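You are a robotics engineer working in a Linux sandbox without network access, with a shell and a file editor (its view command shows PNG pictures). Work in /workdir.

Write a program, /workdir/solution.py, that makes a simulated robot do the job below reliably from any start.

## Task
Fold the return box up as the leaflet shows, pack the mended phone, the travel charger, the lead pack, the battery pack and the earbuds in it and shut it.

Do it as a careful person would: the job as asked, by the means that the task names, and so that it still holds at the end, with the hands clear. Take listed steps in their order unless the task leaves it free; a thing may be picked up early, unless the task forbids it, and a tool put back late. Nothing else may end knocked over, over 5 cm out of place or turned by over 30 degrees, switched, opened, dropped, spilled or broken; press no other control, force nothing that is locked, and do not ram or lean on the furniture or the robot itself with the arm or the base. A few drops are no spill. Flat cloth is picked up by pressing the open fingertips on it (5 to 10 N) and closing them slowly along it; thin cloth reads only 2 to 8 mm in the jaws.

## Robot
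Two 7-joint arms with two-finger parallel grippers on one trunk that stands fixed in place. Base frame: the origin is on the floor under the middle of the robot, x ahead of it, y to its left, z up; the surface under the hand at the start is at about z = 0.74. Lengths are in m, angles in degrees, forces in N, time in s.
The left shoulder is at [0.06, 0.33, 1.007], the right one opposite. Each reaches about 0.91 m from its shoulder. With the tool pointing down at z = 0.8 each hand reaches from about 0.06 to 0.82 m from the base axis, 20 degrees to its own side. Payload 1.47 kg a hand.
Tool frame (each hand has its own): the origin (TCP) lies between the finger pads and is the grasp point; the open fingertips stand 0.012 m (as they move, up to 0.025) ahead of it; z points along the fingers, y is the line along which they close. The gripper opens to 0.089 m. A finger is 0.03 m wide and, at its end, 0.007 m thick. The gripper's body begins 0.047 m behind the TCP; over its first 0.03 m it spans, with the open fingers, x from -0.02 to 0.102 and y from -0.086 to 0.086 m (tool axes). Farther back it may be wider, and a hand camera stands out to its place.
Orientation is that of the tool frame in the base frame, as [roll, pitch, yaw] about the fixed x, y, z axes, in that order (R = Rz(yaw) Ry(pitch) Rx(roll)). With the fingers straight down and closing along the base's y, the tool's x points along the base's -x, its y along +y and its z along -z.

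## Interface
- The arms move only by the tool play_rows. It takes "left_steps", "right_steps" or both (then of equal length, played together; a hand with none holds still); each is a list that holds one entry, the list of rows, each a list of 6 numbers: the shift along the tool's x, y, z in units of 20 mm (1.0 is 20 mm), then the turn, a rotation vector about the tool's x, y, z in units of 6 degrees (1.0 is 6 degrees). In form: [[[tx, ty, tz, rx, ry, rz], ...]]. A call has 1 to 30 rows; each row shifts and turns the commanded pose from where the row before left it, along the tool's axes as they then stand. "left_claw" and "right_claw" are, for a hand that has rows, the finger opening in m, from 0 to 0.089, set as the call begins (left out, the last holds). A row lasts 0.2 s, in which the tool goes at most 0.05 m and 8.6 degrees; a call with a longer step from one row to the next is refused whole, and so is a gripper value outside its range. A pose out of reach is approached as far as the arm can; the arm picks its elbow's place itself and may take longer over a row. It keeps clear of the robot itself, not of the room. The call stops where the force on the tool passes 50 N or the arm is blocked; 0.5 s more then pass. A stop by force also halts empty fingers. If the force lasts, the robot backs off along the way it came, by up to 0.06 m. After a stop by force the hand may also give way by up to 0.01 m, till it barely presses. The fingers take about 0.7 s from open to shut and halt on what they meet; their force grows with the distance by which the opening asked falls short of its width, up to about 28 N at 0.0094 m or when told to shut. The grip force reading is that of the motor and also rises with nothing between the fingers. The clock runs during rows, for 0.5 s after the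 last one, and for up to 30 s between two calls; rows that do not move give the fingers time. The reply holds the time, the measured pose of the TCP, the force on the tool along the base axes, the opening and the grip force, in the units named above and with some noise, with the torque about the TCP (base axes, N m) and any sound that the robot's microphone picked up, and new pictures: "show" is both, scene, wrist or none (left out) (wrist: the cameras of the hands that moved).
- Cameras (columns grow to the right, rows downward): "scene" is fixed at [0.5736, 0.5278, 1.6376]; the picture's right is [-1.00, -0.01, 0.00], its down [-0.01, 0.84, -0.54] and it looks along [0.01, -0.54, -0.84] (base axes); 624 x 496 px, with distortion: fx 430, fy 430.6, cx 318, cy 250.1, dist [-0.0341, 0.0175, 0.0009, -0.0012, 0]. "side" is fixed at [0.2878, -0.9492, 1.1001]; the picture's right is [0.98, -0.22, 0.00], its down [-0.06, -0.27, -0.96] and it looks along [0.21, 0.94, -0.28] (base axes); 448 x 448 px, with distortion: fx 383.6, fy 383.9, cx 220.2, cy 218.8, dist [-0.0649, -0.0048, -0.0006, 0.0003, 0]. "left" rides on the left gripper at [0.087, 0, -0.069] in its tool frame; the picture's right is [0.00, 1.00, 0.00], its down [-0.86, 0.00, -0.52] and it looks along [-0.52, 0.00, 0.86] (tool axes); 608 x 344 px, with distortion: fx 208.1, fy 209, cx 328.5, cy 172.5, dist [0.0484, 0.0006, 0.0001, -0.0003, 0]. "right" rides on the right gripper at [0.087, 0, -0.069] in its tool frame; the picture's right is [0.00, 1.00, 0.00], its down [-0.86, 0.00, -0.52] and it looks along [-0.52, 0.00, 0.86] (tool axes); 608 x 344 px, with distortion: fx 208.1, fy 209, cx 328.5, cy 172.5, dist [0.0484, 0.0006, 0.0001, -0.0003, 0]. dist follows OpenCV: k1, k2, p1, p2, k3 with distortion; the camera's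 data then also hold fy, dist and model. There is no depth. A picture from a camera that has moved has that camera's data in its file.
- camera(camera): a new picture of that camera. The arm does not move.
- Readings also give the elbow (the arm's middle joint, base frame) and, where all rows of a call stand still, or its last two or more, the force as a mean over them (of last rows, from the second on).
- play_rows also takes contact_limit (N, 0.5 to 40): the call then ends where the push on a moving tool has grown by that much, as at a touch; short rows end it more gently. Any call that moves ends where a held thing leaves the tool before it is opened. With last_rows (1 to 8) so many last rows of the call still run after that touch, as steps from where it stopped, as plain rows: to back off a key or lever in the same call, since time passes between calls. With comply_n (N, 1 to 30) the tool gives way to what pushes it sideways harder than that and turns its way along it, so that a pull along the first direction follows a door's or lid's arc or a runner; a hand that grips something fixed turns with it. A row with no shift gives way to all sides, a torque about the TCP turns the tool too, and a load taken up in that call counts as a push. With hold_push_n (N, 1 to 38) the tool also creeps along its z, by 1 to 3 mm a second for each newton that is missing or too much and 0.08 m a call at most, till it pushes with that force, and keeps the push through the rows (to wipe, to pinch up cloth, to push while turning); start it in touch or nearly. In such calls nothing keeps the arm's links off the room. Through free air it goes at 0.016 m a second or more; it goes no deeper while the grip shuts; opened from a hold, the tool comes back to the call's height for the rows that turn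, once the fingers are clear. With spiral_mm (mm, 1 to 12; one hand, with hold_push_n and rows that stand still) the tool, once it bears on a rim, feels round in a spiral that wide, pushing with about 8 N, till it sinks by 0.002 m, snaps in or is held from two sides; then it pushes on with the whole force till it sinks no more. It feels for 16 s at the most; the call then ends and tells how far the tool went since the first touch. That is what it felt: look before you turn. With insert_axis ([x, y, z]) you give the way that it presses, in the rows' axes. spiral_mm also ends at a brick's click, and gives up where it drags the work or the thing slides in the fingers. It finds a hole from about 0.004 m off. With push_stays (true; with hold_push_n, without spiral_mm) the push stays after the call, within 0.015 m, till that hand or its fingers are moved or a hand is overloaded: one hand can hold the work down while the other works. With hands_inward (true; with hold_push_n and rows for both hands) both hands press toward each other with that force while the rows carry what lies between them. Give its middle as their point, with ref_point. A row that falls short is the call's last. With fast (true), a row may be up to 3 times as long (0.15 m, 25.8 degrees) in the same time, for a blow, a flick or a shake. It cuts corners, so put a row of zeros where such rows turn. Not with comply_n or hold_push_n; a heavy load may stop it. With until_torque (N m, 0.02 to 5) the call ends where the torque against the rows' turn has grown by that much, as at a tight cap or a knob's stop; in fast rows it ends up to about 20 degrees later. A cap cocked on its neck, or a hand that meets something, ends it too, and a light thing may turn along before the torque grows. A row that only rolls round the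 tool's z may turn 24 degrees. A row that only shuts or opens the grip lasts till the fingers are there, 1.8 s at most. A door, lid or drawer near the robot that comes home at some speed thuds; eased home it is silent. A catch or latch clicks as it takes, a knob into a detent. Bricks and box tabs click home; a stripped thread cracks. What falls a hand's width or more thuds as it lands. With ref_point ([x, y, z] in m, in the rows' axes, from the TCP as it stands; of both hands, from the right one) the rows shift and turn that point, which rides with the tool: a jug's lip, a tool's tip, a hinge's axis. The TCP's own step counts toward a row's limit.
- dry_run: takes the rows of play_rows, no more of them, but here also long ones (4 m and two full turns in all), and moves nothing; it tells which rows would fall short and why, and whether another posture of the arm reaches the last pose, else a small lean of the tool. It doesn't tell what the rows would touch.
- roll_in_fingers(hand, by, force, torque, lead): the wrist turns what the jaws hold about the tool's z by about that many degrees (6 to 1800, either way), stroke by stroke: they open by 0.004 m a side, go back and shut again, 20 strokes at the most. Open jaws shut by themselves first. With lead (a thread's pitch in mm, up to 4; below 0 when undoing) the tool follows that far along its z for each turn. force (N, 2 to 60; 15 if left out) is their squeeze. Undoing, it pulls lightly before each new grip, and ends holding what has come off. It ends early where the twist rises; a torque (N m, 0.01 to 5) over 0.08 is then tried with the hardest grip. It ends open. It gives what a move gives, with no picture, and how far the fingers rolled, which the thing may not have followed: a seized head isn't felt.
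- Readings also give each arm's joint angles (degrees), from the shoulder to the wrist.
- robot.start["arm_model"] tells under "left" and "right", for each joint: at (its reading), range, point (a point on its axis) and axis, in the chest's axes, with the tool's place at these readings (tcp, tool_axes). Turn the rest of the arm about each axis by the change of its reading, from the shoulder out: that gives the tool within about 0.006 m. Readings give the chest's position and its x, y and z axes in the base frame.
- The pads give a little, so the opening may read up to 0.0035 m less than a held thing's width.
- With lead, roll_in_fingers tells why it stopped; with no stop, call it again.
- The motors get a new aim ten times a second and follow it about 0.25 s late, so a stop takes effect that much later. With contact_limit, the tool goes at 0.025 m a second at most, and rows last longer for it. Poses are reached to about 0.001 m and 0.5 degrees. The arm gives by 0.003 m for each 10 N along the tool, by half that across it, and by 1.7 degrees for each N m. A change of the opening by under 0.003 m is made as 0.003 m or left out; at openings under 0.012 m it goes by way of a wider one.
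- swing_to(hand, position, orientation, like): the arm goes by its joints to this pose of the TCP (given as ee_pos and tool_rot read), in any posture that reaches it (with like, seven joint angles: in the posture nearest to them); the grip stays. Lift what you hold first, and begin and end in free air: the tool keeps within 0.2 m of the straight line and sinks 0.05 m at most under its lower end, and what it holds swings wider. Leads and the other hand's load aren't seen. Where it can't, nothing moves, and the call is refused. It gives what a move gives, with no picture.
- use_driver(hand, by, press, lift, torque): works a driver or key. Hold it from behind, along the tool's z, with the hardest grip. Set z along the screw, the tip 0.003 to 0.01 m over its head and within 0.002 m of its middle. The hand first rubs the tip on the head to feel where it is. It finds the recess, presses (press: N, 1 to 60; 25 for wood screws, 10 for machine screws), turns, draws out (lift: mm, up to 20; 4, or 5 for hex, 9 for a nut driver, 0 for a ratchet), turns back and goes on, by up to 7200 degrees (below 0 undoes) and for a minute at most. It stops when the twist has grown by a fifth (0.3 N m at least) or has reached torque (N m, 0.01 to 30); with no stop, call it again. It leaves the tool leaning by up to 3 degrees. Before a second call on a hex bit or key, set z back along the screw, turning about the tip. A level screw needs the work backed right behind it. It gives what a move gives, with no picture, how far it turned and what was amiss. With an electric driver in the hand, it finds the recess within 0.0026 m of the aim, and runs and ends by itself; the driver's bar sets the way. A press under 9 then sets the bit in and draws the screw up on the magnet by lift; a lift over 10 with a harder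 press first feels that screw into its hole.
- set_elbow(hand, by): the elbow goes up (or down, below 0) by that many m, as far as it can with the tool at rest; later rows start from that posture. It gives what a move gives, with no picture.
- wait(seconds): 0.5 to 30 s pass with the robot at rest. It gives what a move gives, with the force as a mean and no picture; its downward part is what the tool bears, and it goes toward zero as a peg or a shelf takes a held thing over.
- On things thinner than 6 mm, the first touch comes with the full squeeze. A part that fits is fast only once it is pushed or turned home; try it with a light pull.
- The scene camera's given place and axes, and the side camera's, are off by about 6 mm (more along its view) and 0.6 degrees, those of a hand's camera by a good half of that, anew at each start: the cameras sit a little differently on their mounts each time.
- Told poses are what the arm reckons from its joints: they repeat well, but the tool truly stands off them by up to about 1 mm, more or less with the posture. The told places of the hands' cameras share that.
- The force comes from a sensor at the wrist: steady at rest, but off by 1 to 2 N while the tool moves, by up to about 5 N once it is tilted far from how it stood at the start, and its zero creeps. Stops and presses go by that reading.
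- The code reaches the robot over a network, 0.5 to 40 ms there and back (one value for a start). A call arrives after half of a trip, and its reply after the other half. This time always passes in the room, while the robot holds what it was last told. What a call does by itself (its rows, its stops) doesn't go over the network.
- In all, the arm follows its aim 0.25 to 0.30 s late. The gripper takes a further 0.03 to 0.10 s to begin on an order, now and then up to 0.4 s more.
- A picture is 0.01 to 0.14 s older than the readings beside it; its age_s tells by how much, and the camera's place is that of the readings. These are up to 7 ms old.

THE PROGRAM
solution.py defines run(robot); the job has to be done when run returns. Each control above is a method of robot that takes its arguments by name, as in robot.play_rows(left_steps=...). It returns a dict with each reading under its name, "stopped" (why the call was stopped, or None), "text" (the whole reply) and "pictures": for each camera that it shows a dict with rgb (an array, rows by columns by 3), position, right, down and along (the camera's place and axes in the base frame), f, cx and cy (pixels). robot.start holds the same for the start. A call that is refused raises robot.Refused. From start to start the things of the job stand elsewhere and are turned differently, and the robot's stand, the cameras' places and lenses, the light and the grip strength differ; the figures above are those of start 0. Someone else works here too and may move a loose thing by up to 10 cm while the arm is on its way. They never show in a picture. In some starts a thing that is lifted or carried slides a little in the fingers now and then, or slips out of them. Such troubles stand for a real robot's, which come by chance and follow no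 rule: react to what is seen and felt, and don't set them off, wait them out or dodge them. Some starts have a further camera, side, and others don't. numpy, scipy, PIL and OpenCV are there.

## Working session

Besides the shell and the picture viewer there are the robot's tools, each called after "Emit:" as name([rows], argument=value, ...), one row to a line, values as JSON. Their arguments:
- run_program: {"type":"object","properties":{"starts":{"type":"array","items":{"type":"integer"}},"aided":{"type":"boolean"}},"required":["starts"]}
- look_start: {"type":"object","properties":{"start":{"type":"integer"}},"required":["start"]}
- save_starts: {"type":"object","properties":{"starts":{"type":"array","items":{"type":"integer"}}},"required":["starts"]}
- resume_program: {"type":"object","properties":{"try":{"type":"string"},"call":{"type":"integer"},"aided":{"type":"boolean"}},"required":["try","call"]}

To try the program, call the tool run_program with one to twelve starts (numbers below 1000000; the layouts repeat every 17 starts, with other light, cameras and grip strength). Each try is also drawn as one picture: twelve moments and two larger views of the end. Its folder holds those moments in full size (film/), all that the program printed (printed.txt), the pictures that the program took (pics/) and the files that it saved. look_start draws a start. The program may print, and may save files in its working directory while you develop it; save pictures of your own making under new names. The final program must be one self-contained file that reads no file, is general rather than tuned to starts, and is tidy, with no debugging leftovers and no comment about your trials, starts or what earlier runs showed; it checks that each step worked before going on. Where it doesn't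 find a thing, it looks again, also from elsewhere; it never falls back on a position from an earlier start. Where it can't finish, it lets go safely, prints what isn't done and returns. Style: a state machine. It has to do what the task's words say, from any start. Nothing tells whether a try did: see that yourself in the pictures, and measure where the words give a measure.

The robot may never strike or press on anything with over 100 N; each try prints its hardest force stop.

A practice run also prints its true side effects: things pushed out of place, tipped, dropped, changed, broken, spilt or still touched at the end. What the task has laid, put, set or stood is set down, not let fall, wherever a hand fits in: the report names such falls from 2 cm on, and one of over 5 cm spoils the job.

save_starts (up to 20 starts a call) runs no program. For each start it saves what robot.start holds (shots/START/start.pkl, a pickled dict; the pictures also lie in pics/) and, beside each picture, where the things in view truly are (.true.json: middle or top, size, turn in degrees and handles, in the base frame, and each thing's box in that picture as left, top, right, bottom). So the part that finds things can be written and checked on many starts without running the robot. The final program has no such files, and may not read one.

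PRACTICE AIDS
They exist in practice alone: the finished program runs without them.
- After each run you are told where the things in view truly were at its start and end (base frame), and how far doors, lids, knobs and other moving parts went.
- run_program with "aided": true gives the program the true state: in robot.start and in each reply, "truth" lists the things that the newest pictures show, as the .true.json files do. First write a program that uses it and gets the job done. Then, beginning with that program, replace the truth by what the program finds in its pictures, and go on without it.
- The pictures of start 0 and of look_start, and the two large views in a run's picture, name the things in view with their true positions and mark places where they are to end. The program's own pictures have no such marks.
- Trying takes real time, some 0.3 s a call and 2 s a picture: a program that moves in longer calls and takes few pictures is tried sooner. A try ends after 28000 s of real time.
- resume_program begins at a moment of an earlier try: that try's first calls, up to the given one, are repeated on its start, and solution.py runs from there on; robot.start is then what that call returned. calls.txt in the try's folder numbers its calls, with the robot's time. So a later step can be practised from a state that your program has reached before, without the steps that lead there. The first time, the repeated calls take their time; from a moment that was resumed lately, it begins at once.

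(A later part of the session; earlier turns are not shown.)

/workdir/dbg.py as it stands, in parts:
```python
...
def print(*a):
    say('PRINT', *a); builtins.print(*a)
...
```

```bash
cd /workdir && for s in 18 27; do head -c 1200 runs/036_start$s/log.txt | cut -c1-400; tail -2 runs/036_start$s/log.txt| cut -c1-300; done; for s in 17 22; do grep -B2 -A0 TROUBLE runs/036_start$s/log.txt | cut -c1-330; done; python3 - <<'EOF'
import re,glob
for d in sorted(glob.glob('runs/036_*')):
    L=open(d+'/log.txt').read().split('\n'); o=[]
    prev=None
    for l in L:
        if l.startswith('    error'): o.append(re.sub(r'\s+',' ',l[10:]))
        m=re.match(r'\s+(first|hover|grip|lift|over|down|slipped) (.*?) \[(.*?)\] (\S+) tilt (\S+)',l)
        if m:
            p=[float(x) for x in m[3].split()]
            if m[1]=='hover' and abs(p[0]-prev[0])+abs(p[1]-prev[1])>3: o.append(f'MOVED {m[2]} {p[0]-prev[0]:.0f},{p[1]-prev[1]:.0f},{p[2]-prev[2]:.0f}')
            if m[1]=='grip' and abs(p[0]-prev[0])+abs(p[1]-prev[1])>4: o.append(f'MOVED2 {m[2]} {p[0]-prev[0]:.0f},{p[1]-prev[1]:.0f},{p[2]-prev[2]:.0f}')
            if float(m[5])>1: o.append(f'tilt {m[1]} {m[2]} {m[5]}')
            prev=p
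    print(d[-2:],*o)
EOF
grep -A14 "first travel" runs/036_start24/log.txt | cut -c1-200;  grep -A14 "first travel" runs/036_start25/log.txt | cut -c1-200
```

```text
#1 2s survey:711 L(-40,120,250.0) F(0,0,0) R(-40,-120,249.7) F(0,-0,0) |  B(470,-106,2)
#2 3s survey:711 L(-31,127,242.7) F(0,0,0) R(-38,-122,248.3) F(0,-0,0) right hand out of reach, approached as far as the arm can: row 1 (row 1: the arm would meet the other arm; short by 0.01 m and 6.0 degrees) |  B(470,-106,2)
Traceback (most recent call last):
  File "solution.py", line 816, in run
    try: _run(REC)
         ~~~~^^^^^
  File "solution.py", line 754, in run
    job.survey()
    ~~~~~~~~~~^^
  File "solution.py", line 711, in survey
    self.arms.move(ways, {h: 0 for h in HANDS}, pause=1, free=True, show='wrist')
    ~~~~~~~~~~~~~~^^^^^^^^^^^^^^^^^^^^^^^^^^^^^^^^^^^^^^^^^^^^^^^^^^^^^^^^^^^^^^^
  File "solution.py", line 329, in move
    raise Trouble(f'the arm was held up: {reply["stopped"] or "out of reach"}')
<run_path>.Trouble: the arm was held up: out of reach

<run_path>.Trouble: the arm was held up: out of reach

#1 2s survey:711 L(-40,120,249.9) F(0,0,0) R(-40,-120,249.9) F(0,0,0) |  B(524,-111,11)
#2 3s survey:711 L(-32,128,243.5) F(0,0,1) R(-35,-125,245.6) F(0,0,0) right hand out of reach, approached as far as the arm can: row 1 (row 1: joint 7 at its end (1 is at the shoulder); short by 0.005 m and 3.0 |  B(524,-111,11)
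Traceback (most recent call last):
  File "solution.py", line 816, in run
    try: _run(REC)
         ~~~~^^^^^
  File "solution.py", line 754, in run
    job.survey()
    ~~~~~~~~~~^^
  File "solution.py", line 711, in survey
    self.arms.move(ways, {h: 0 for h in HANDS}, pause=1, free=True, show='wrist')
    ~~~~~~~~~~~~~~^^^^^^^^^^^^^^^^^^^^^^^^^^^^^^^^^^^^^^^^^^^^^^^^^^^^^^^^^^^^^^^
  File "solution.py", line 329, in move
    raise Trouble(f'the arm was held up: {reply["stopped"] or "out of reach"}')
<run_path>.Trouble: the arm was held up: out of reach

<run_path>.Trouble: the arm was held up: out of reach

   over mended phone [ 589.   13. -148.] 0.807 tilt 0 True
#12 27s pack:742 L(25,1,39.6) F(0,0,-0) w43.9 left hand out of reach, approached as far as the arm can: row 2 (row 2: joint 1, 7 at its end (1 is at the shoulder); short by 0.025 m and 0 |  B(567,0,31)
TROUBLE the arm was held up: out of reach
   first travel charger [813. 240.  29.] 0.751 tilt 0 True
#17 35s pack:729 L(202,231,136.3) F(-0,-0,0) w61.9 left hand out of reach, approached as far as the arm can: row 7 (row 7: the arm is stretched; short by 0.013 m and 3.0 degrees) |  B(533,39,-8)
TROUBLE the arm was held up: out of reach
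--
   over battery pack [543. 115. 172.] 0.808 tilt 1 True
#48 107s pack:742 R(1,77,53.0) F(-0,-0,-0) w58.1 right hand out of reach, approached as far as the arm can: row 1 (row 1: the arm would meet the other arm; short by 0.012 m and 0.0 degrees) |  B(533,39,-8)
TROUBLE the arm was held up: out of reach
17 [ 1.9 0.4 -0.5] [ 0.6 -1.9 -180.5] [ 0.6 0.4 -179.5] [ 1.1 -1.1 179.5]
18
19 [1.2 0.3 0.2] [ -1. -0.2 -179.8] [ 0. -0.7 0.2] [ 0.6 2.9 -179.8] [ 0.2 -0.1 -179.8]
20 [ 0.3 -1.3 -179.5] [ -1.8 0.8 -180.5] [ 1.4 -0.2 0.5] [ -0.1 0.3 -179.5] [ 0.4 1. 179.5]
21 [ 2.2 -0.8 0.3] [ -0.3 -0.1 -180.7] [-0.2 0.9 0.3] [ -0.6 0.8 -179.7] [-0.3 0.6 0.3]
22 [-0. -0.4 -0.8] [ 1.1 -0.4 0.2] [-0.2 0.7 0.2]
23 [ 1.5 0.1 -0.3] [-0.1 0.4 -0.3] [-0.2 0.7 -0.3] [ -0.4 -0.2 179.7] [-0.3 0.5 -0.3]
24 [ 1.2 1.6 179.7] MOVED2 travel charger 62,-22,0 [ 232.9 144.3 -192.3] [ -1.1 0.3 -180.3] [ 0.4 -0.8 179.7] [0.2 0.9 0.7]
25 [-0. -1.1 -0. ] MOVED2 travel charger 2,6,0 [ 142.8 250.8 -211. ] [ 0.4 0.4 -180. ] [ 1. 0.3 -0. ] [ -0.2 1.1 180. ]
27
29 [ 0.6 -0.8 -0.4] [-0.6 -0. -0.4] [-0. -0.5 0.6] [-0.1 0.3 -0.4] [ 0.8 -0.3 -0.4]
31 [-0.5 -1.3 -0.1] [ 1.6 -0.5 -0.1] MOVED earbuds -56,-29,-3 MOVED earbuds -11,-6,-1 [ 0.4 -1.5 -180.1] [ 0.8 -1.1 179.9] [ 1.4 0.1 -0.1]
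   first travel charger [575. 285. -83.] 0.751 tilt 0 True
#17 41s pack:729 L(159,217,64.6) F(0,-0,0) w62.3 |  B(498,29,19)
   hover travel charger [575. 285. -83.] 0.751 tilt 0 True
#18 42s pack:732 L(159,216,34.4) F(-0,0,-1) w62.3 |  B(498,29,19)
#19 43s pack:733 L(159,216,8.4) F(0,0,0) w62.3 |  B(498,29,19)
#20 45s pack:734 L(159,216,4.3) F(-0,0,0) |  B(498,29,19)
   grip travel charger [637. 263. -83.] 0.751 tilt 0 True
#21 46s pack:740 L(159,217,64.1) F(0,-0,-0) |  B(498,29,19)
   lift travel charger [637. 263. -83.] 0.751 tilt 0 True
#22 52s pack:741 L(-23,31,64.4) F(0,0,-0) |  B(498,29,19)
   over travel charger [637. 263. -83.] 0.751 tilt 0 True
#23 53s pack:742 L(-23,31,14.9) F(0,0,0) |  B(498,29,19)
#24 54s pack:743 L(-23,31,3.0) F(-0,-0,0) stopped in row 1 (left hand): the force on the tool changed by as much as was asked; the commanded pose now lies on the row's line, as far a |  B(498,29,19)
   down travel charger [637. 263. -83.] 0.751 tilt 0 True
#25 56s pack:746 L(-23,31,4.1) F(0,-0,0) w46.8 |  B(498,29,19)
   first travel charger [ 453.  411. -110.] 0.751 tilt 0 True
#17 39s pack:729 L(117,276,63.8) F(0,0,0) w62.0 |  B(392,116,11)
   hover travel charger [ 453.  411. -110.] 0.751 tilt 0 True
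#18 40s pack:732 L(117,277,34.0) F(0,-0,-0) w62.0 |  B(392,116,11)
#19 41s pack:733 L(117,276,27.2) F(-0,-0,1) w62.0 stopped in row 1 (left hand): the force on the tool changed by as much as was asked; the commanded pose now lies on the row's line, as far a |  B(392,
touch
#20 43s pack:734 L(116,277,23.5) F(0,-0,-0) |  B(392,116,11)
   grip travel charger [ 455.  417. -110.] 0.751 tilt 0 True
#21 44s pack:740 L(116,277,64.6) F(0,0,0) |  B(392,116,11)
   lift travel charger [ 455.  417. -110.] 0.751 tilt 0 True
#22 50s pack:741 L(-24,32,65.8) F(0,0,-0) |  B(392,116,11)
   over travel charger [ 455.  417. -110.] 0.751 tilt 0 True
#23 51s pack:742 L(-24,32,16.7) F(0,0,-0) |  B(392,116,11)
#24 52s pack:743 L(-24,32,5.0) F(0,0,0) |  B(392,116,11)
   down travel charger [ 455.  417. -110.] 0.751 tilt 0 True
```

```bash
cd /workdir && ls && cat build.sh && cat src/a_geometry.py src/b_arms.py
```

```text
__pycache__
build.sh
core.py
dbg.py
exp
lib.py
lib_old.py
mk.sh
mont.py
pics
plan.py
runs
shots
solution.py
src
start0
stats.py
t1.py
t2.py
t3.py
tools.py
v
#!/bin/bash
# usage: build.sh [extra files]; writes solution.py
cd /workdir; cat src/[a-z]_*.py "$@" > solution.py; cat src/[a-z]_*.py > core.py; python3 -m py_compile solution.py
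"""Folds a flat mailer blank into a box, packs five things in it and shuts the lid.

Lengths are in mm, angles in degrees, forces in N. The world frame is the robot's base frame
lifted onto the bench. In the box frame u runs from the front wall to the lid, v to the left
and z up, from the middle of the box's floor.
"""
import enum
import itertools
from collections import Counter, namedtuple

import cv2
import numpy as np
from scipy.optimize import least_squares, minimize
from scipy.spatial.transform import Rotation

BENCH_HEIGHT = 740.0
HANDS = ('left', 'right')
SIGN = {'left': 1, 'right': -1}
OTHER = {'left': 'right', 'right': 'left'}


class Trouble(Exception):
    """A step did not go as intended."""


# ---------------------------------------------------------------- frames

def cos(degrees):
    return np.cos(np.radians(degrees))


def sin(degrees):
    return np.sin(np.radians(degrees))


def unit(vectors):
    vectors = np.asarray(vectors, float)
    return vectors / np.maximum(np.linalg.norm(vectors, axis=-1, keepdims=True), 1e-9)


def rotation(vector):
    return Rotation.from_rotvec(np.radians(vector)).as_matrix()


def frame(position=(0, 0, 0), axes=np.eye(3)):
    result = np.eye(4)
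    result[:3, :3], result[:3, 3] = axes, position
    return result


def planar(x, y, yaw):
    return frame((x, y, 0), rotation((0, 0, yaw)))


def yaw_of(pose):
    return np.degrees(np.arctan2(pose[1, 0], pose[0, 0]))


def place_of(pose):
    return np.array([pose[0, 3], pose[1, 3], yaw_of(pose)])


def shifted(pose, by):
    return frame(by) @ pose


def hinged(point, axis, angle):
    """The motion that turns about a line."""
    axes = rotation(np.multiply(axis, angle))
    return frame(point - axes @ point, axes)


def carry(pose, points):
    return np.asarray(points, float) @ pose[:3, :3].T + pose[:3, 3]


def corners(*spans):
    return np.array(list(itertools.product(*spans)), float)


inverse = np.linalg.inv
length = np.linalg.norm


# ---------------------------------------------------------------- the hand

FINGER_HALF_WIDTH = 14.7
FINGER_THICKNESS = 7.0
COMFORTABLE_REACH = 612.0


def tip_depth(opening):
    """How far the fingertips stand ahead of the TCP; they swing on 55 mm links."""
    return np.sqrt(55.0 ** 2 - (opening / 2 - 9.0) ** 2) - 29.9


def attitude(heading, lean_u=0.0, lean_v=0.0):
    """Fingers down, camera toward `heading`, wrist leaning toward +u and +v."""
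    return rotation((-lean_v, lean_u, 0)) @ rotation((0, 0, heading)) @ np.diag([1.0, -1.0, -1.0])


def angles_of(pose, hand):
    """The inverse of `attitude`, with the heading in the range that this wrist can turn through."""
    up = -pose[:3, 2]
    lean_u, lean_v = unit(up[:2]) * np.degrees(np.arctan2(length(up[:2]), up[2]))
    heading = yaw_of(rotation((-lean_v, lean_u, 0)).T @ pose[:3, :3])
    lowest = -180 - 40 * SIGN[hand]
    return np.array([(heading - lowest) % 360 + lowest, lean_u, lean_v])


def fingertip(point, axes, opening=0.0, edge=(0.0, 0.0)):
    """The tool pose that puts the fingertips' middle, or the given edge of them, at a point."""
    return frame(np.subtract(point, axes @ (*edge, tip_depth(opening))), axes)


def finger_blocks(opening):
    """Corner points, in the tool frame, of each finger's pad and of its knuckle."""
    tip, inner = tip_depth(opening), opening / 2
    blocks = []
    for sign in (-1, 1):
        blocks.append(corners((-15, 15), (sign * inner, sign * (inner + 11)), (tip, tip - 36)))
        blocks.append(np.r_[corners((-16, 16), (sign * inner, sign * (inner + 13)), (tip - 33,)),
                            corners((-19, 19), (sign * inner / 4, sign * (inner + 35)), (tip - 54, -47))])
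    return blocks


def hand_outline(opening):
    """Points, in the tool frame, on the outermost parts of the hand."""
    wide = max(55.0, opening / 2 + 42)
    return np.concatenate(finger_blocks(opening)[::2] + [
        corners((-22, 35), (-wide, 0, wide), (-47,)), corners((-52,), (-36, 0, 36), (-82,)),
        corners((80, 110), (-20, 20), (-62,))])


def stretch(poses, hand):
    """The distance from the shoulder to the wrist joint that tool poses ask for."""
    along = poses[..., :3, 2]
    arm = poses[..., :3, 3] - 247 * along - (60, 330 * SIGN[hand], 1007 - BENCH_HEIGHT)
    across = unit(arm - along * np.sum(arm * along, -1, keepdims=True))
    return length(arm - 76 * across, axis=-1)


# ---------------------------------------------------------------- the box and the things

CARD = 2.7
Panel = namedtuple('Panel', 'parent hinge outward outline')
UP = np.array([0.0, 0.0, 1.0])


def panel(parent, outward, outline):
    """A panel of the flat blank; its outline begins on the crease that joins it to its parent."""
    outline = np.array(outline, float)
    return Panel(parent, np.r_[outline[0], CARD / 2], np.r_[outward, 0.0], outline)


def strip(parent, near, far):
    """A panel that lies across the blank, from (u, half width) at its crease to its far edge."""
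    return panel(parent, (np.sign(near[0]), 0),
                 [(near[0], -near[1]), near, far, (far[0], -far[1])])


def blank_panels():
    panels = {
        'floor': strip(None, (-61.5, 111.5), (61.5, 111.5)),
        'front wall': strip('floor', (-61.5, 113), (-108.5, 113)),
        'wall top': strip('front wall', (-108.5, 112), (-115.4, 112)),
        'inner wall': strip('wall top', (-115.4, 109), (-159.5, 107)),
        'back wall': strip('floor', (61.5, 111), (108.7, 111)),
        'lid': strip('back wall', (108.7, 107.5), (221.4, 107.5)),
        'flap': strip('lid', (221.4, 101), (260.5, 90)),
    }
    for hand, sign in SIGN.items():
        def mirrored(*points):
            return np.array(points) * (1, sign)
        side = f'{hand} side'
        panels[side] = panel('floor', (0, sign), mirrored(
            (-58, 111.5), (58, 111.5), (58, 158.7), (-58, 158.7)))
        panels[f'{hand} front ear'] = panel(side, (-1, 0), mirrored(
            (-58, 114), (-58, 157.2), (-97, 157.2), (-116.3, 147), (-116.3, 114)))
        panels[f'{hand} back ear'] = panel(side, (1, 0), mirrored(
            (58, 114), (58, 157.2), (94, 157.2), (113.5, 146), (113.5, 114)))
        panels[f'{hand} wing'] = panel('lid', (0, sign), mirrored(
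            (115.5, 107.5), (215, 107.5), (200, 145.5), (158, 145.5), (140, 136), (124, 124), (117, 116)))
    return panels


PANELS = blank_panels()


def panel_frames(folds):
    """Where each panel's flat coordinates lie in the box frame, given the creases' angles."""
    frames = {None: np.eye(4)}
    for name, part in PANELS.items():
        frames[name] = frames[part.parent]
        if folds.get(name):
            frames[name] = frames[name] @ hinged(part.hinge, np.cross(part.outward, UP), folds[name])
    return frames


def within(outline, points):
    """Which points lie in a convex outline."""
    edges = np.roll(outline, -1, 0) - outline
    offsets = points[:, None, :2] - outline
    turns = edges[:, 0] * offsets[..., 1] - edges[:, 1] * offsets[..., 0]
    return np.all(turns >= 0, 1) | np.all(turns <= 0, 1)


# size: between the jaws, along the pads, high. rounding: of the upright edges and of the others.
# berth: its u and v in the box and the direction in which the jaws close on it there.
Kind = namedtuple('Kind', 'size rounding berth')
THINGS = {
    'mended phone': Kind((44, 98, 16), (7, 1), (24, 0, 0)),
    'travel charger': Kind((42, 36, 23), (3, 2), (-23, 31, 90)),
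    'earbuds': Kind((48, 38, 22), (6, 6), (-23.5, -29, 90)),
    'lead pack': Kind((68, 38, 20), (0.5, 0.5), (3, -78, 0)),
    'battery pack': Kind((58, 40, 17), (0.5, 0.5), (2, 77.5, 0)),
}


def hull_of(kind):
    """Points that span a thing's shape, about the middle of its underside."""
    (width, depth, height), (corner, bevel) = kind.size, kind.rounding
    angles = np.r_[0:360:90][:, None] + np.linspace(0.01, 89.99, 4)
    ring = np.stack([cos(angles), sin(angles)], -1).reshape(-1, 2)
    centres = np.sign(ring) * (width / 2 - corner, depth / 2 - corner)
    return np.array([(*point, height / 2 + end * (height / 2 - bevel * (1 - sin(slope))))
                     for end in (-1, 1) for slope in (0, 35, 70)
                     for point in centres + ring * (corner - bevel * (1 - cos(slope)))])


HULLS = {name: hull_of(kind) for name, kind in THINGS.items()}


# ---------------------------------------------------------------- the arms

class Slipped(Trouble):
    """What a hand held has left its fingers."""


class Arms:
    """Moves both hands through tool poses and keeps the newest readings."""

    ROW_SHIFT, ROW_TURN, ROWS_PER_CALL = 45.0, 8.2, 30

    def __init__(self, robot):
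        self.robot = robot
        self.reading = dict(robot.start)
        self.aim = {hand: self.pose(hand) for hand in HANDS}
        self.clicks = 0

    def pose(self, hand):
        position = np.multiply(self.reading[f'{hand}_ee_pos'], 1000) - BENCH_HEIGHT * UP
        return frame(position, Rotation.from_euler('xyz', self.reading[f'{hand}_tool_rot'], degrees=True).as_matrix())

    def force(self, hand):
        return np.array(self.reading[f'{hand}_force'], float)

    def opening(self, hand):
        return 1000 * self.reading[f'{hand}_width']

    def note(self, reply):
        self.reading.update(reply)
        self.clicks += sum(line.count('click') for line in reply['text'].splitlines() if line.startswith('heard'))
        return reply

    def wait(self, seconds):
        self.note(self.robot.wait(seconds=seconds))

    def paths(self, ways, step):
        """Cuts the hands' ways into equally many rows that keep within the robot's limits."""
        legs = max(map(len, ways.values()))
        paths = {hand: [self.aim[hand]] for hand in ways}
        for leg in range(legs):
            ends = {}
            for hand, way in ways.items():
                ends[hand] = [np.r_[pose[:3, 3], angles_of(pose, hand)]
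                              for pose in (paths[hand][-1], way[min(leg, len(way) - 1)])]
            rows = max(max(length(b[:3] - a[:3]) / step, length(b[3:] - a[3:]) / self.ROW_TURN)
                       for a, b in ends.values())
            rows = max(1, int(np.ceil(rows - 1e-6)))
            while True:
                pieces = {hand: [frame(x[:3], attitude(*x[3:])) for x in np.linspace(a, b, rows + 1)]
                          for hand, (a, b) in ends.items()}
                if all(6 * length(self.row(a, b)[3:]) < 8.55
                       for piece in pieces.values() for a, b in zip(piece, piece[1:])):
                    break
                rows += 1
            for hand, piece in pieces.items():
                paths[hand] += piece[1:]
        return paths

    @staticmethod
    def row(start, end):
        step = inverse(start) @ end
        turn = np.degrees(Rotation.from_matrix(step[:3, :3]).as_rotvec())
        return [float(x) for x in np.r_[step[:3, 3] / 20, turn / 6]]

    def move(self, ways, jaws=None, pause=0, step=ROW_SHIFT, free=False, holding=False, show=None, **options):
        """Plays ways (hand: list of poses), then `pause` still rows. Tells whether a touch ended it.

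        `free` says that the ways end in free air, where aim and true pose can be brought into step.
        """
        jaws = jaws or {}
        paths = self.paths({**{hand: [self.aim[hand]] for hand in jaws}, **ways}, step)
        for path in paths.values():
            path += [path[-1]] * pause
        options.update({f'{hand}_claw': float(np.clip(width, 0, 89)) / 1000 for hand, width in jaws.items()})
        done, total = 0, len(next(iter(paths.values()))) - 1
        while done < total:
            last = min(total, done + self.ROWS_PER_CALL)
            for hand, path in paths.items():
                options[f'{hand}_steps'] = [[self.row(*path[i:i + 2]) for i in range(done, last)]]
            if show and last == total:
                options['show'] = show
            reply = self.note(self.robot.play_rows(**options))
            short = 'out of reach' in reply['text']
            for hand, path in paths.items():
                self.aim[hand] = path[last]
            if reply['stopped'] or short or 'hold_push_n' in options or (free and last == total):
                self.aim.update({hand: self.pose(hand) for hand in paths})
            if 'held thing' in str(reply['stopped']):
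                if holding:
                    raise Slipped('the load left the fingers')
                rest = {hand: path[last:] for hand, path in paths.items()}
                return self.move(rest, free=free, show=show)
            if reply['stopped'] and 'contact_limit' in options:
                return True
            if reply['stopped'] or short:
                raise Trouble(f'the arm was held up: {reply["stopped"] or "out of reach"}')
            done = last
        return False

    def go(self, hand, *poses, jaws=None, **options):
        way = list(poses) or [self.aim[hand]]
        return self.move({hand: way}, None if jaws is None else {hand: jaws}, **options)

    def above(self, hand, height):
        """The hand's aim, lifted until its fingertips are at least at that height."""
        tip = carry(self.aim[hand], (0, 0, tip_depth(0)))
        return shifted(self.aim[hand], max(0.0, height - tip[2]) * UP)

    def press(self, hand, force, drift=(0, 0, 0)):
        """Presses down and keeps the push on. The hand draws back as the arm's give would creep outward."""
        pose = self.aim[hand]
        back = unit(np.r_[(60, 330 * SIGN[hand]) - pose[:2, 3], 0]) * force * 0.175 + drift
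        self.go(hand, *[shifted(pose, back * share) for share in (0, 0, 0, 0.33, 0.67, 1)], pause=2,
                hold_push_n=force, push_stays=True, insert_axis=[float(x) for x in -pose[2, :3]])
```

```bash
cd /workdir && cat src/c_vision.py src/d_things.py dbg.py
```

```text
# ---------------------------------------------------------------- pictures

WOOD_TINT = (0.26, -0.42)


def tint_of(rgb):
    """Colour without brightness: log(red / green) and log(blue / green)."""
    logs = np.log(rgb)
    return logs[..., ::2] - logs[..., 1:2]


def wood_colour(rgb):
    pixels = rgb[::4, ::4].reshape(-1, 3)
    pixels = pixels[(pixels[:, 1] > 45) & (pixels[:, 0] < 250)]
    tints, centre = tint_of(pixels), np.array(WOOD_TINT)
    for window in (0.2, 0.12, 0.08, 0.08):
        near = length(tints - centre, axis=1) < window
        if near.sum() < 50:
            return np.exp([WOOD_TINT[0], 0, WOOD_TINT[1]]) * np.median(rgb[..., 1]) * 0.7
        centre = np.median(tints[near], 0)
    return np.exp([centre[0], 0, centre[1]]) * np.median(pixels[near, 1])


def sample(image, pixels):
    pixels = pixels.astype(np.float32)
    return cv2.remap(image, pixels[..., 0], pixels[..., 1], cv2.INTER_LINEAR)


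def fill(mask, points, value=1):
    hull = cv2.convexHull(np.round(np.clip(points, -3000, 3000) * 16).astype(np.int32))
    cv2.fillConvexPoly(mask, hull, value, cv2.LINE_8, 4)
    return mask


def disc(radius):
    return cv2.getStructuringElement(cv2.MORPH_ELLIPSE, (2 * radius + 1,) * 2)


class View:
    """A hand camera's picture, in colours relative to the bench's wood.

    `mount` is the correction of the camera's told place (shift, turn), shared by all its pictures.
    """

    def __init__(self, picture, tool, opening, mount):
        rgb = np.asarray(picture['rgb'], np.float32)[..., :3] + 1
        self.colour = cv2.GaussianBlur((rgb / wood_colour(rgb)).astype(np.float32), (0, 0), 0.6)
        self.white = self.colour[..., 2] - self.colour[..., 0]
        self.red, self.blue = np.moveaxis(tint_of(self.colour), -1, 0)
        axes = np.transpose([picture['right'], picture['down'], picture['along']])
        self.told = frame(np.multiply(picture['position'], 1000) - BENCH_HEIGHT * UP,
                          Rotation.from_matrix(axes).as_matrix())
        self.focal = np.array([picture['f'], picture.get('fy', picture['f'])])
        self.centre = np.array([picture['cx'], picture['cy']])
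        self.distortion = picture.get('dist', (0, 0, 0, 0, 0))
        self.tool, self.mount = tool, mount
        self.fingers = np.zeros(rgb.shape[:2], np.uint8)
        for block in finger_blocks(opening):
            fill(self.fingers, self.project(carry(tool, block)))
        self.clear = 1 - cv2.dilate(self.fingers, disc(7))
        self.clear[:3] = self.clear[-12:] = self.clear[:, :3] = self.clear[:, -3:] = 0

    @property
    def camera(self):
        return self.told @ frame(self.mount[:3], rotation(self.mount[3:]))

    def project(self, points):
        local = carry(inverse(self.camera), points)
        x, y = np.moveaxis(np.clip(local[..., :2] / np.maximum(local[..., 2:], 1), -3, 3), -1, 0)
        k1, k2, p1, p2, k3 = self.distortion
        r2 = x * x + y * y
        radial = 1 + r2 * (k1 + r2 * (k2 + r2 * k3))
        return self.centre + self.focal * np.stack([
            x * radial + 2 * p1 * x * y + p2 * (r2 + 2 * x * x),
            y * radial + 2 * p2 * x * y + p1 * (r2 + 2 * y * y)], -1)

    def on_level(self, pixel, height):
        """The point at that height which shows at a pixel."""
        ray = cv2.undistortPoints(np.reshape((pixel - self.centre) / self.focal, (1, 1, 2)),
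                                  np.eye(3), np.array(self.distortion, float))
        ray, eye = self.camera[:3, :3] @ np.r_[ray.ravel(), 1], self.camera[:3, 3]
        return eye + ray * (height - eye[2]) / min(ray[2], -1e-3)

    def sees(self, points):
        return sample(self.clear, self.project(points)[None])[0] > 0

    def from_above(self, image):
        """The image laid out on the bench's grid, and where it tells anything."""
        pixels = self.project(GRID)
        return sample(image, pixels), sample(self.clear, pixels) > 0


CELL = 4.0
GRID_ORIGIN = np.array([100.0, -680.0, 0.0])
GRID = GRID_ORIGIN + CELL * np.moveaxis(np.mgrid[:230, :340, :1][..., 0], 0, -1)


def cells_of(points):
    """(column, row) on the bench's grid."""
    return ((points - GRID_ORIGIN) / CELL)[..., 1::-1]


# ---------------------------------------------------------------- seeing the box

def find_blank(views):
    """The flat blank's rough pose, by laying its shape over the bench's white patches."""
    total, count = 0, 0
    for view in views:
        white, seen = view.from_above(np.clip(view.white / view.colour[..., 0] * 4 - 2, -1, 1))
        total, count = total + white * seen, count + seen
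    white = (total / np.maximum(count, 1)).astype(np.float32)
    half, best = 80, (0, None)
    padded = np.pad(white, half)
    for yaw in range(-60, 61, 3):
        shape = np.zeros((2 * half + 1,) * 2, np.uint8)
        for part in PANELS.values():
            fill(shape, (part.outline @ rotation((0, 0, yaw))[:2, :2].T)[:, ::-1] / CELL + half)
        shape = cv2.morphologyEx(shape, cv2.MORPH_CLOSE, disc(1))
        ring = cv2.dilate(shape, disc(5)) - shape
        template = (shape / shape.sum() - ring / ring.sum()).astype(np.float32) / 2
        _, score, _, (column, row) = cv2.minMaxLoc(cv2.matchTemplate(padded, template, cv2.TM_CCORR))
        if score > best[0]:
            best = score, planar(*GRID[row, column, :2], yaw)
    return best[1] if best[0] > 0.4 else None


def outline_samples(name):
    """Points along a panel's outline, their outward normals, and which of them lie on creases."""
    part = PANELS[name]
    points, normals = [], []
    for start, end in zip(part.outline, np.roll(part.outline, -1, 0)):
        span = length(end - start)
        normal = unit((end - start) @ [[0, 1], [-1, 0]])
        normal *= np.sign(normal @ (start - part.outline.mean(0)))
        for along in np.linspace(4, span - 4, int(span / 6)):
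            points.append(np.r_[start + (end - start) * along / span, CARD / 2])
            normals.append(np.r_[normal, 0])
    points, normals = np.array(points), np.array(normals)
    joined = [other for key, other in PANELS.items() if key == part.parent or other.parent == name]
    return points, normals, np.any([within(other.outline, points + normals / 2) for other in joined], 0)


SAMPLES = {name: outline_samples(name) for name in PANELS}
PANEL_NAMES = list(PANELS)


def first_hit(frames, eye, targets):
    """The index of the first panel on the ray from the eye through each target, or -1."""
    nearest, which = np.full(len(targets), np.inf), np.full(len(targets), -1)
    for index, (name, part) in enumerate(PANELS.items()):
        back = inverse(frames[name])
        start = carry(back, eye)
        rays = carry(back, targets) - start
        share = (CARD / 2 - start[2]) / np.where(abs(rays[:, 2]) < 1e-6, 1e-6, rays[:, 2])
        hit = (share > 0) & (share < nearest) & within(part.outline, start + rays * share[:, None])
        nearest[hit], which[hit] = share[hit], index
    return which


def visible_outline(view, box, folds, names):
    """Where the named panels should show white against something else.

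    Returns each point's panel, its flat coordinates, its pixel and the outward normal in the picture.
    """
    frames, eye = panel_frames(folds), carry(inverse(box), view.camera[:3, 3])
    parts = []
    for name in names:
        points, normals, creased = SAMPLES[name]
        rays = unit(carry(inverse(frames[name]), eye) - points)
        across = unit(np.cross(np.cross(UP, normals), rays))
        across *= np.sign(np.sum(across * normals, 1, keepdims=True))
        flat = points + CARD / 2 * np.where(creased[:, None], across, np.sign(rays[:, 2:]) * UP)
        cut_shows = ~creased & (np.sum(rays * normals, 1) > 0.6)
        turn = frames[name][:3, :3].T
        parts.append((np.full(len(flat), PANEL_NAMES.index(name)), flat, carry(frames[name], flat),
                      across @ turn, np.cross(UP, normals) @ turn, cut_shows, abs(rays[:, 2]) > 0.2))
    index, flat, point, across, along, cut_shows, steep = map(np.concatenate, zip(*parts))
    inside, outside = np.split(first_hit(frames, eye, np.r_[point - 2.5 * across, point + 5 * across]), 2)
    pixel, ahead, beside = view.project(carry(box, [point, point + along, point + across]))
    normal = unit((ahead - pixel) @ [[0, 1], [-1, 0]])
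    normal *= np.sign(np.sum(normal * (beside - pixel), 1, keepdims=True))
    keep = steep & (inside == index) & ((outside < 0) | (cut_shows & (point[:, 2] > 10)))
    keep &= sample(view.clear, pixel[None])[0] > 0
    return index[keep], flat[keep], pixel[keep], normal[keep]


def snap(image, pixel, normal, reach):
    """How far along each normal the image falls most steeply, and whether it clearly does."""
    if not len(pixel):
        return np.zeros(0), np.zeros(0, bool)
    steps = np.arange(-reach - 1.5, reach + 1.6, 0.5)
    line = pixel[:, None] + steps[:, None] * normal[:, None]
    tangent = (normal @ [[0, 1], [-1, 0]])[:, None]
    profile = sum(sample(image, line + side * tangent) for side in (-1.2, 0, 1.2)) / 3
    drop = profile[:, :-4] - profile[:, 4:]
    rows, peak = np.arange(len(drop)), 1 + np.argmax(drop[:, 1:-1], 1)
    before, top, after = (drop[rows, peak + k] for k in (-1, 0, 1))
    fine = np.clip((after - before) / np.maximum(4 * top - 2 * before - 2 * after, 1e-6), -0.5, 0.5)
    return steps[peak + 2] + fine / 2, (top > 0.13) & (top >= before) & (top >= after)


def fit_box(views, box, folds, names, loose=(), mounts=(), reaches=(9, 4, 2)):
    """Fits the box's pose, the `loose` folds and the given camera mounts to the named panels' outlines."""
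    folds = dict(folds)
    for reach in reaches:
        marks = []
        for view in views:
            index, flat, pixel, normal = visible_outline(view, box, folds, names)
            offset, found = snap(view.white, pixel, normal, reach)
            marks.append((index[found], flat[found], (pixel + offset[:, None] * normal)[found], normal[found]))
        start = np.concatenate([place_of(box), [folds[name] for name in loose], *mounts])

        def adopt(values):
            folds.update(zip(loose, values[3:]))
            for mount, new in zip(mounts, values[3 + len(loose):].reshape(-1, 6)):
                mount[:] = new
            return planar(*values[:3])

        def misfit(change):
            pose, frames = adopt(start + change), panel_frames(folds)
            frames = pose @ np.array([frames[name] for name in PANEL_NAMES])
            errors = [change / 30] + [mount / (8, 8, 8, 0.8, 0.8, 0.8) for mount in mounts]
            for view, (index, flat, target, normal) in zip(views, marks):
                points = np.einsum('nij,nj->ni', frames[index, :3, :3], flat) + frames[index, :3, 3]
                errors.append(np.sum((view.project(points) - target) * normal, 1))
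            return np.concatenate(errors)

        box = adopt(start + least_squares(misfit, 0 * start, loss='cauchy', f_scale=reach / 4,
                                          x_scale='jac', max_nfev=12, ftol=1e-4).x)
    return box, folds


def agreement(views, box, folds, names):
    """How many of the named panels' outline points show where they should, and how many should."""
    found = np.concatenate([snap(view.white, *visible_outline(view, box, folds, names)[2:], 1.5)[1]
                            for view in views])
    return int(found.sum()), len(found)


# ---------------------------------------------------------------- seeing the things

Sighting = namedtuple('Sighting', 'pose support share')


def contrast(view, name):
    """An image in which a thing is brighter than both the wood and the card."""
    if name == 'earbuds':
        return 1.1 * view.red + 0.7 * view.blue
    return view.colour @ np.float32({'mended phone': (-0.8, 0, 0.2), 'travel charger': (-0.8, 0, 0),
                                     'lead pack': (2, -2, 0), 'battery pack': (-1, 0.3, 0)}[name])


def stain(view, name):
    """The pixels that have a thing's colour."""
    red, blue, bright = view.red, view.blue, view.colour[..., 1]
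    return {
        'mended phone': (blue - red > 0.8) & (blue > 0.45) & (bright < 1.3),
        'travel charger': (bright < 0.7) & (blue > 0.17) & (blue - red < 0.85) & (red > -0.5),
        'earbuds': (red > -0.03) & (blue > 0.25),
        'lead pack': (red > 0.1) & (blue < 0.15),
        'battery pack': (red < -0.5) & (blue < 0.45),
    }[name].astype(np.uint8) * view.clear


def silhouette(view, name, pose):
    """Points on a thing's outline in the picture: in its own frame, as pixels, and their normals."""
    hull = HULLS[name]
    pixels = view.project(carry(pose, hull))
    order = cv2.convexHull(pixels.astype(np.float32), returnPoints=False).ravel()
    order = np.r_[order, order[0]]
    run = np.r_[0, np.cumsum(length(np.diff(pixels[order], axis=0), axis=1))]
    stations = np.linspace(0, run[-1], 64, endpoint=False)
    points, ahead = (np.stack([np.interp(stations + lead, run, axis) for axis in hull[order].T], 1)
                     for lead in (0, 0.1))
    pixel, ahead = view.project(carry(pose, [points, ahead]))
    normal = unit((ahead - pixel) @ [[0, 1], [-1, 0]])
    return points, pixel, normal * np.sign(np.sum(normal * (pixel - pixel.mean(0)), 1, keepdims=True))


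def fit_thing(view, name, pose_at, start, stiffness, reaches=(5, 3, 2)):
    """Fits a thing's outline to the picture's edges. `pose_at` makes its pose from the fitted values."""
    image = contrast(view, name)
    values = start = np.array(start, float)
    for reach in (*reaches, None):
        points, pixel, normal = silhouette(view, name, pose_at(values))
        offset, found = snap(image, pixel, normal, reach or 2)
        shown = sample(view.clear, pixel[None])[0] > 0
        found &= shown
        if reach is None:
            return Sighting(pose_at(values), found.sum() / max(shown.sum(), 1), shown.mean())
        target = (pixel + offset[:, None] * normal)[found]

        def misfit(change):
            pixels = view.project(carry(pose_at(start + change), points[found]))
            return np.r_[np.sum((pixels - target) * normal[found], 1), change * stiffness]

        values = start + least_squares(misfit, values - start, loss='cauchy', f_scale=reach / 3,
                                       x_scale='jac', max_nfev=10, ftol=1e-3).x


def best_match(view, name, spot):
    """The place and yaw near a spot at which a thing's outline parts the picture most sharply."""
    image = contrast(view, name)
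    height = THINGS[name].size[2] / 2
    middle = view.project(spot + height * UP)
    scale = view.focal[0] / length(spot - view.camera[:3, 3])
    shifts = corners(*[np.linspace(-1, 1, 21) * scale * max(THINGS[name].size) * 0.3] * 2)
    best = -np.inf, None
    for yaw in range(0, 180, 10):
        _, pixel, normal = silhouette(view, name, shifted(planar(0, 0, yaw), spot))
        pixel, normal = pixel[::2] + shifts[:, None], normal[::2] * max(1.5, 2.5 * scale)
        drop = np.clip(sample(image, pixel - normal) - sample(image, pixel + normal), -0.3, 0.3)
        scores = np.where(sample(view.clear, pixel) > 0, drop, 0.08).mean(1)
        if scores.max() > best[0]:
            best = scores.max(), (*view.on_level(middle + shifts[scores.argmax()], spot[2] + height)[:2], yaw)
    return best[1]


def sightings(view, name, level_at):
    """Whatever in a picture has the colour and shape of a thing that lies flat on the bench or the card."""
    size, coloured = THINGS[name].size, stain(view, name)
    plain = (abs(view.red + 0.1) < 0.27) & (view.blue < 0.55) & (view.colour[..., 1] > 0.4) & (coloured == 0)
    _, _, boxes, middles = cv2.connectedComponentsWithStats(
        cv2.morphologyEx(cv2.medianBlur(coloured, 3), cv2.MORPH_CLOSE, disc(3)))
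    for (_, _, wide, high, area), middle in zip(boxes[1:], middles[1:]):
        spot = view.on_level(middle, size[2] * 0.7)
        level, scale = level_at(spot), view.focal[0] / ((spot - view.camera[:3, 3]) @ view.camera[:3, 2])
        if level is None or area < 0.08 * size[0] * size[1] * scale ** 2 or max(wide, high) > 2 * length(size) * scale:
            continue
        sighting = fit_thing(view, name, lambda values: shifted(planar(*values), level * UP),
                             best_match(view, name, np.r_[spot[:2], level]), 0.01)
        if sighting.support < 0.6 or sighting.share < 0.55:
            continue
        inside = fill(np.zeros_like(coloured), view.project(carry(sighting.pose, HULLS[name])))
        ring = (cv2.dilate(inside, disc(6)) - cv2.dilate(inside, disc(3))) & view.clear
        rim = (cv2.dilate(inside, disc(3)) - cv2.erode(inside, disc(1))) & view.clear
        is_screen = name == 'travel charger' and stain(view, 'mended phone')[rim > 0].mean() > 0.15
        if coloured[inside & view.clear > 0].mean() > 0.1 and plain[ring > 0].mean() > 0.6 and not is_screen:
            yield sighting


# ================================================================ practice recorder (not part of the program)
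import inspect, pickle, builtins, traceback
np.set_printoptions(precision=1, suppress=True, linewidth=200)
def say(*a):
    with open('log.txt', 'a') as f: builtins.print(*a, file=f)
def print(*a):
    say('PRINT', *a); builtins.print(*a)
class Recorder:
    def __init__(s, robot):
        s.r = robot; s.Refused = robot.Refused; s.start = robot.start; s.calls = []; s.truth = {}; s.fresh = set(); s.last = {}
        s.keep('start', {}, robot.start)
    def box(s):
        b = s.truth.get('return box')
        if not b: return None
        return planar(b['centre'][0] * 1000, b['centre'][1] * 1000, (b['yaw'] + 180) % 180 - 90)
    def thing(s, n):
        t = s.truth[n]; return frame((t['centre'][0] * 1000, t['centre'][1] * 1000, (t['centre'][2] - t['size'][2] / 2) * 1000 - 740), rotation((0, 0, t['yaw'])))
    def keep(s, name, args, o):
        s.last.update(o); tr = o.get('truth')
        if tr:
            if isinstance(tr, dict): tr = tr.get('things', tr)
            s.fresh = {t['name'] for t in tr}; s.truth.update({t['name']: t for t in tr})
        c = dict(o)
        c['pictures'] = {k: {**p, 'rgb': cv2.imencode('.png', np.asarray(p['rgb']))[1]} for k, p in (o.get('pictures') or {}).items()}
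        s.calls.append((name, args, c, dict(s.truth)))
    def state(s):
        ab = lambda k: ''.join(w[0] for w in k.split()[2:]).upper()
        B = s.box()
        if B is None: return ''
        return '| ' + ' '.join(f"{ab(k)}{t['now']:.0f}" for k, t in s.truth.items() if 'now' in t and abs(t['now']) > 0.5 and k in s.fresh) + ' B(%.0f,%.0f,%.0f)' % tuple(place_of(B))
    def __getattr__(s, name):
        def call(**args):
            st = [f for f in inspect.stack(0)[1:] if not isinstance(f.frame.f_locals.get('self'), Arms) and not f.function.startswith('<')]
            o = getattr(s.r, name)(**args); s.keep(name, args, o)
            job = next((f.frame.f_locals['self'] for f in st if isinstance(f.frame.f_locals.get('self'), Job)), None)
            B = getattr(job, 'box', None)
            if B is None: B = np.eye(4)
            msg = f"#{len(s.calls) - 1} {o['clock']:.0f}s {st[0].function}:{st[0].lineno}"
            for h in HANDS:
                if name == 'play_rows' and h + '_steps' not in args: continue
                P = frame(np.array(s.last[h + '_ee_pos']) * 1000 - (0, 0, 740), Rotation.from_euler('xyz', s.last[h + '_tool_rot'], degrees=True).as_matrix())
                w = s.last[h + '_width'] * 1000; p = carry(inverse(B) @ P, (0, 0, tip_depth(w))); F = B[:3, :3].T @ s.last[h + '_force']
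                msg += f" {h[0].upper()}({p[0]:.0f},{p[1]:.0f},{p[2]:.1f}) F({F[0]:.0f},{F[1]:.0f},{F[2]:.0f})" + (f" w{w:.1f}" if w > 1 else '')
            extra = [l[:140] for l in o['text'].split('\n') if l and not l.startswith(('clock', 'left_', 'right_', 'chest', 'left joints allow', 'right joints allow', 'picture'))]
            say(msg, *extra, s.state())
            return o
        return call
    def dump(s):
        pickle.dump(s.calls, open('calls.pkl', 'wb'))
_run = run
def run(robot):
    global REC
    REC = Recorder(robot)
    try: _run(REC)
    except Exception: say(traceback.format_exc())
    finally: REC.dump()
```

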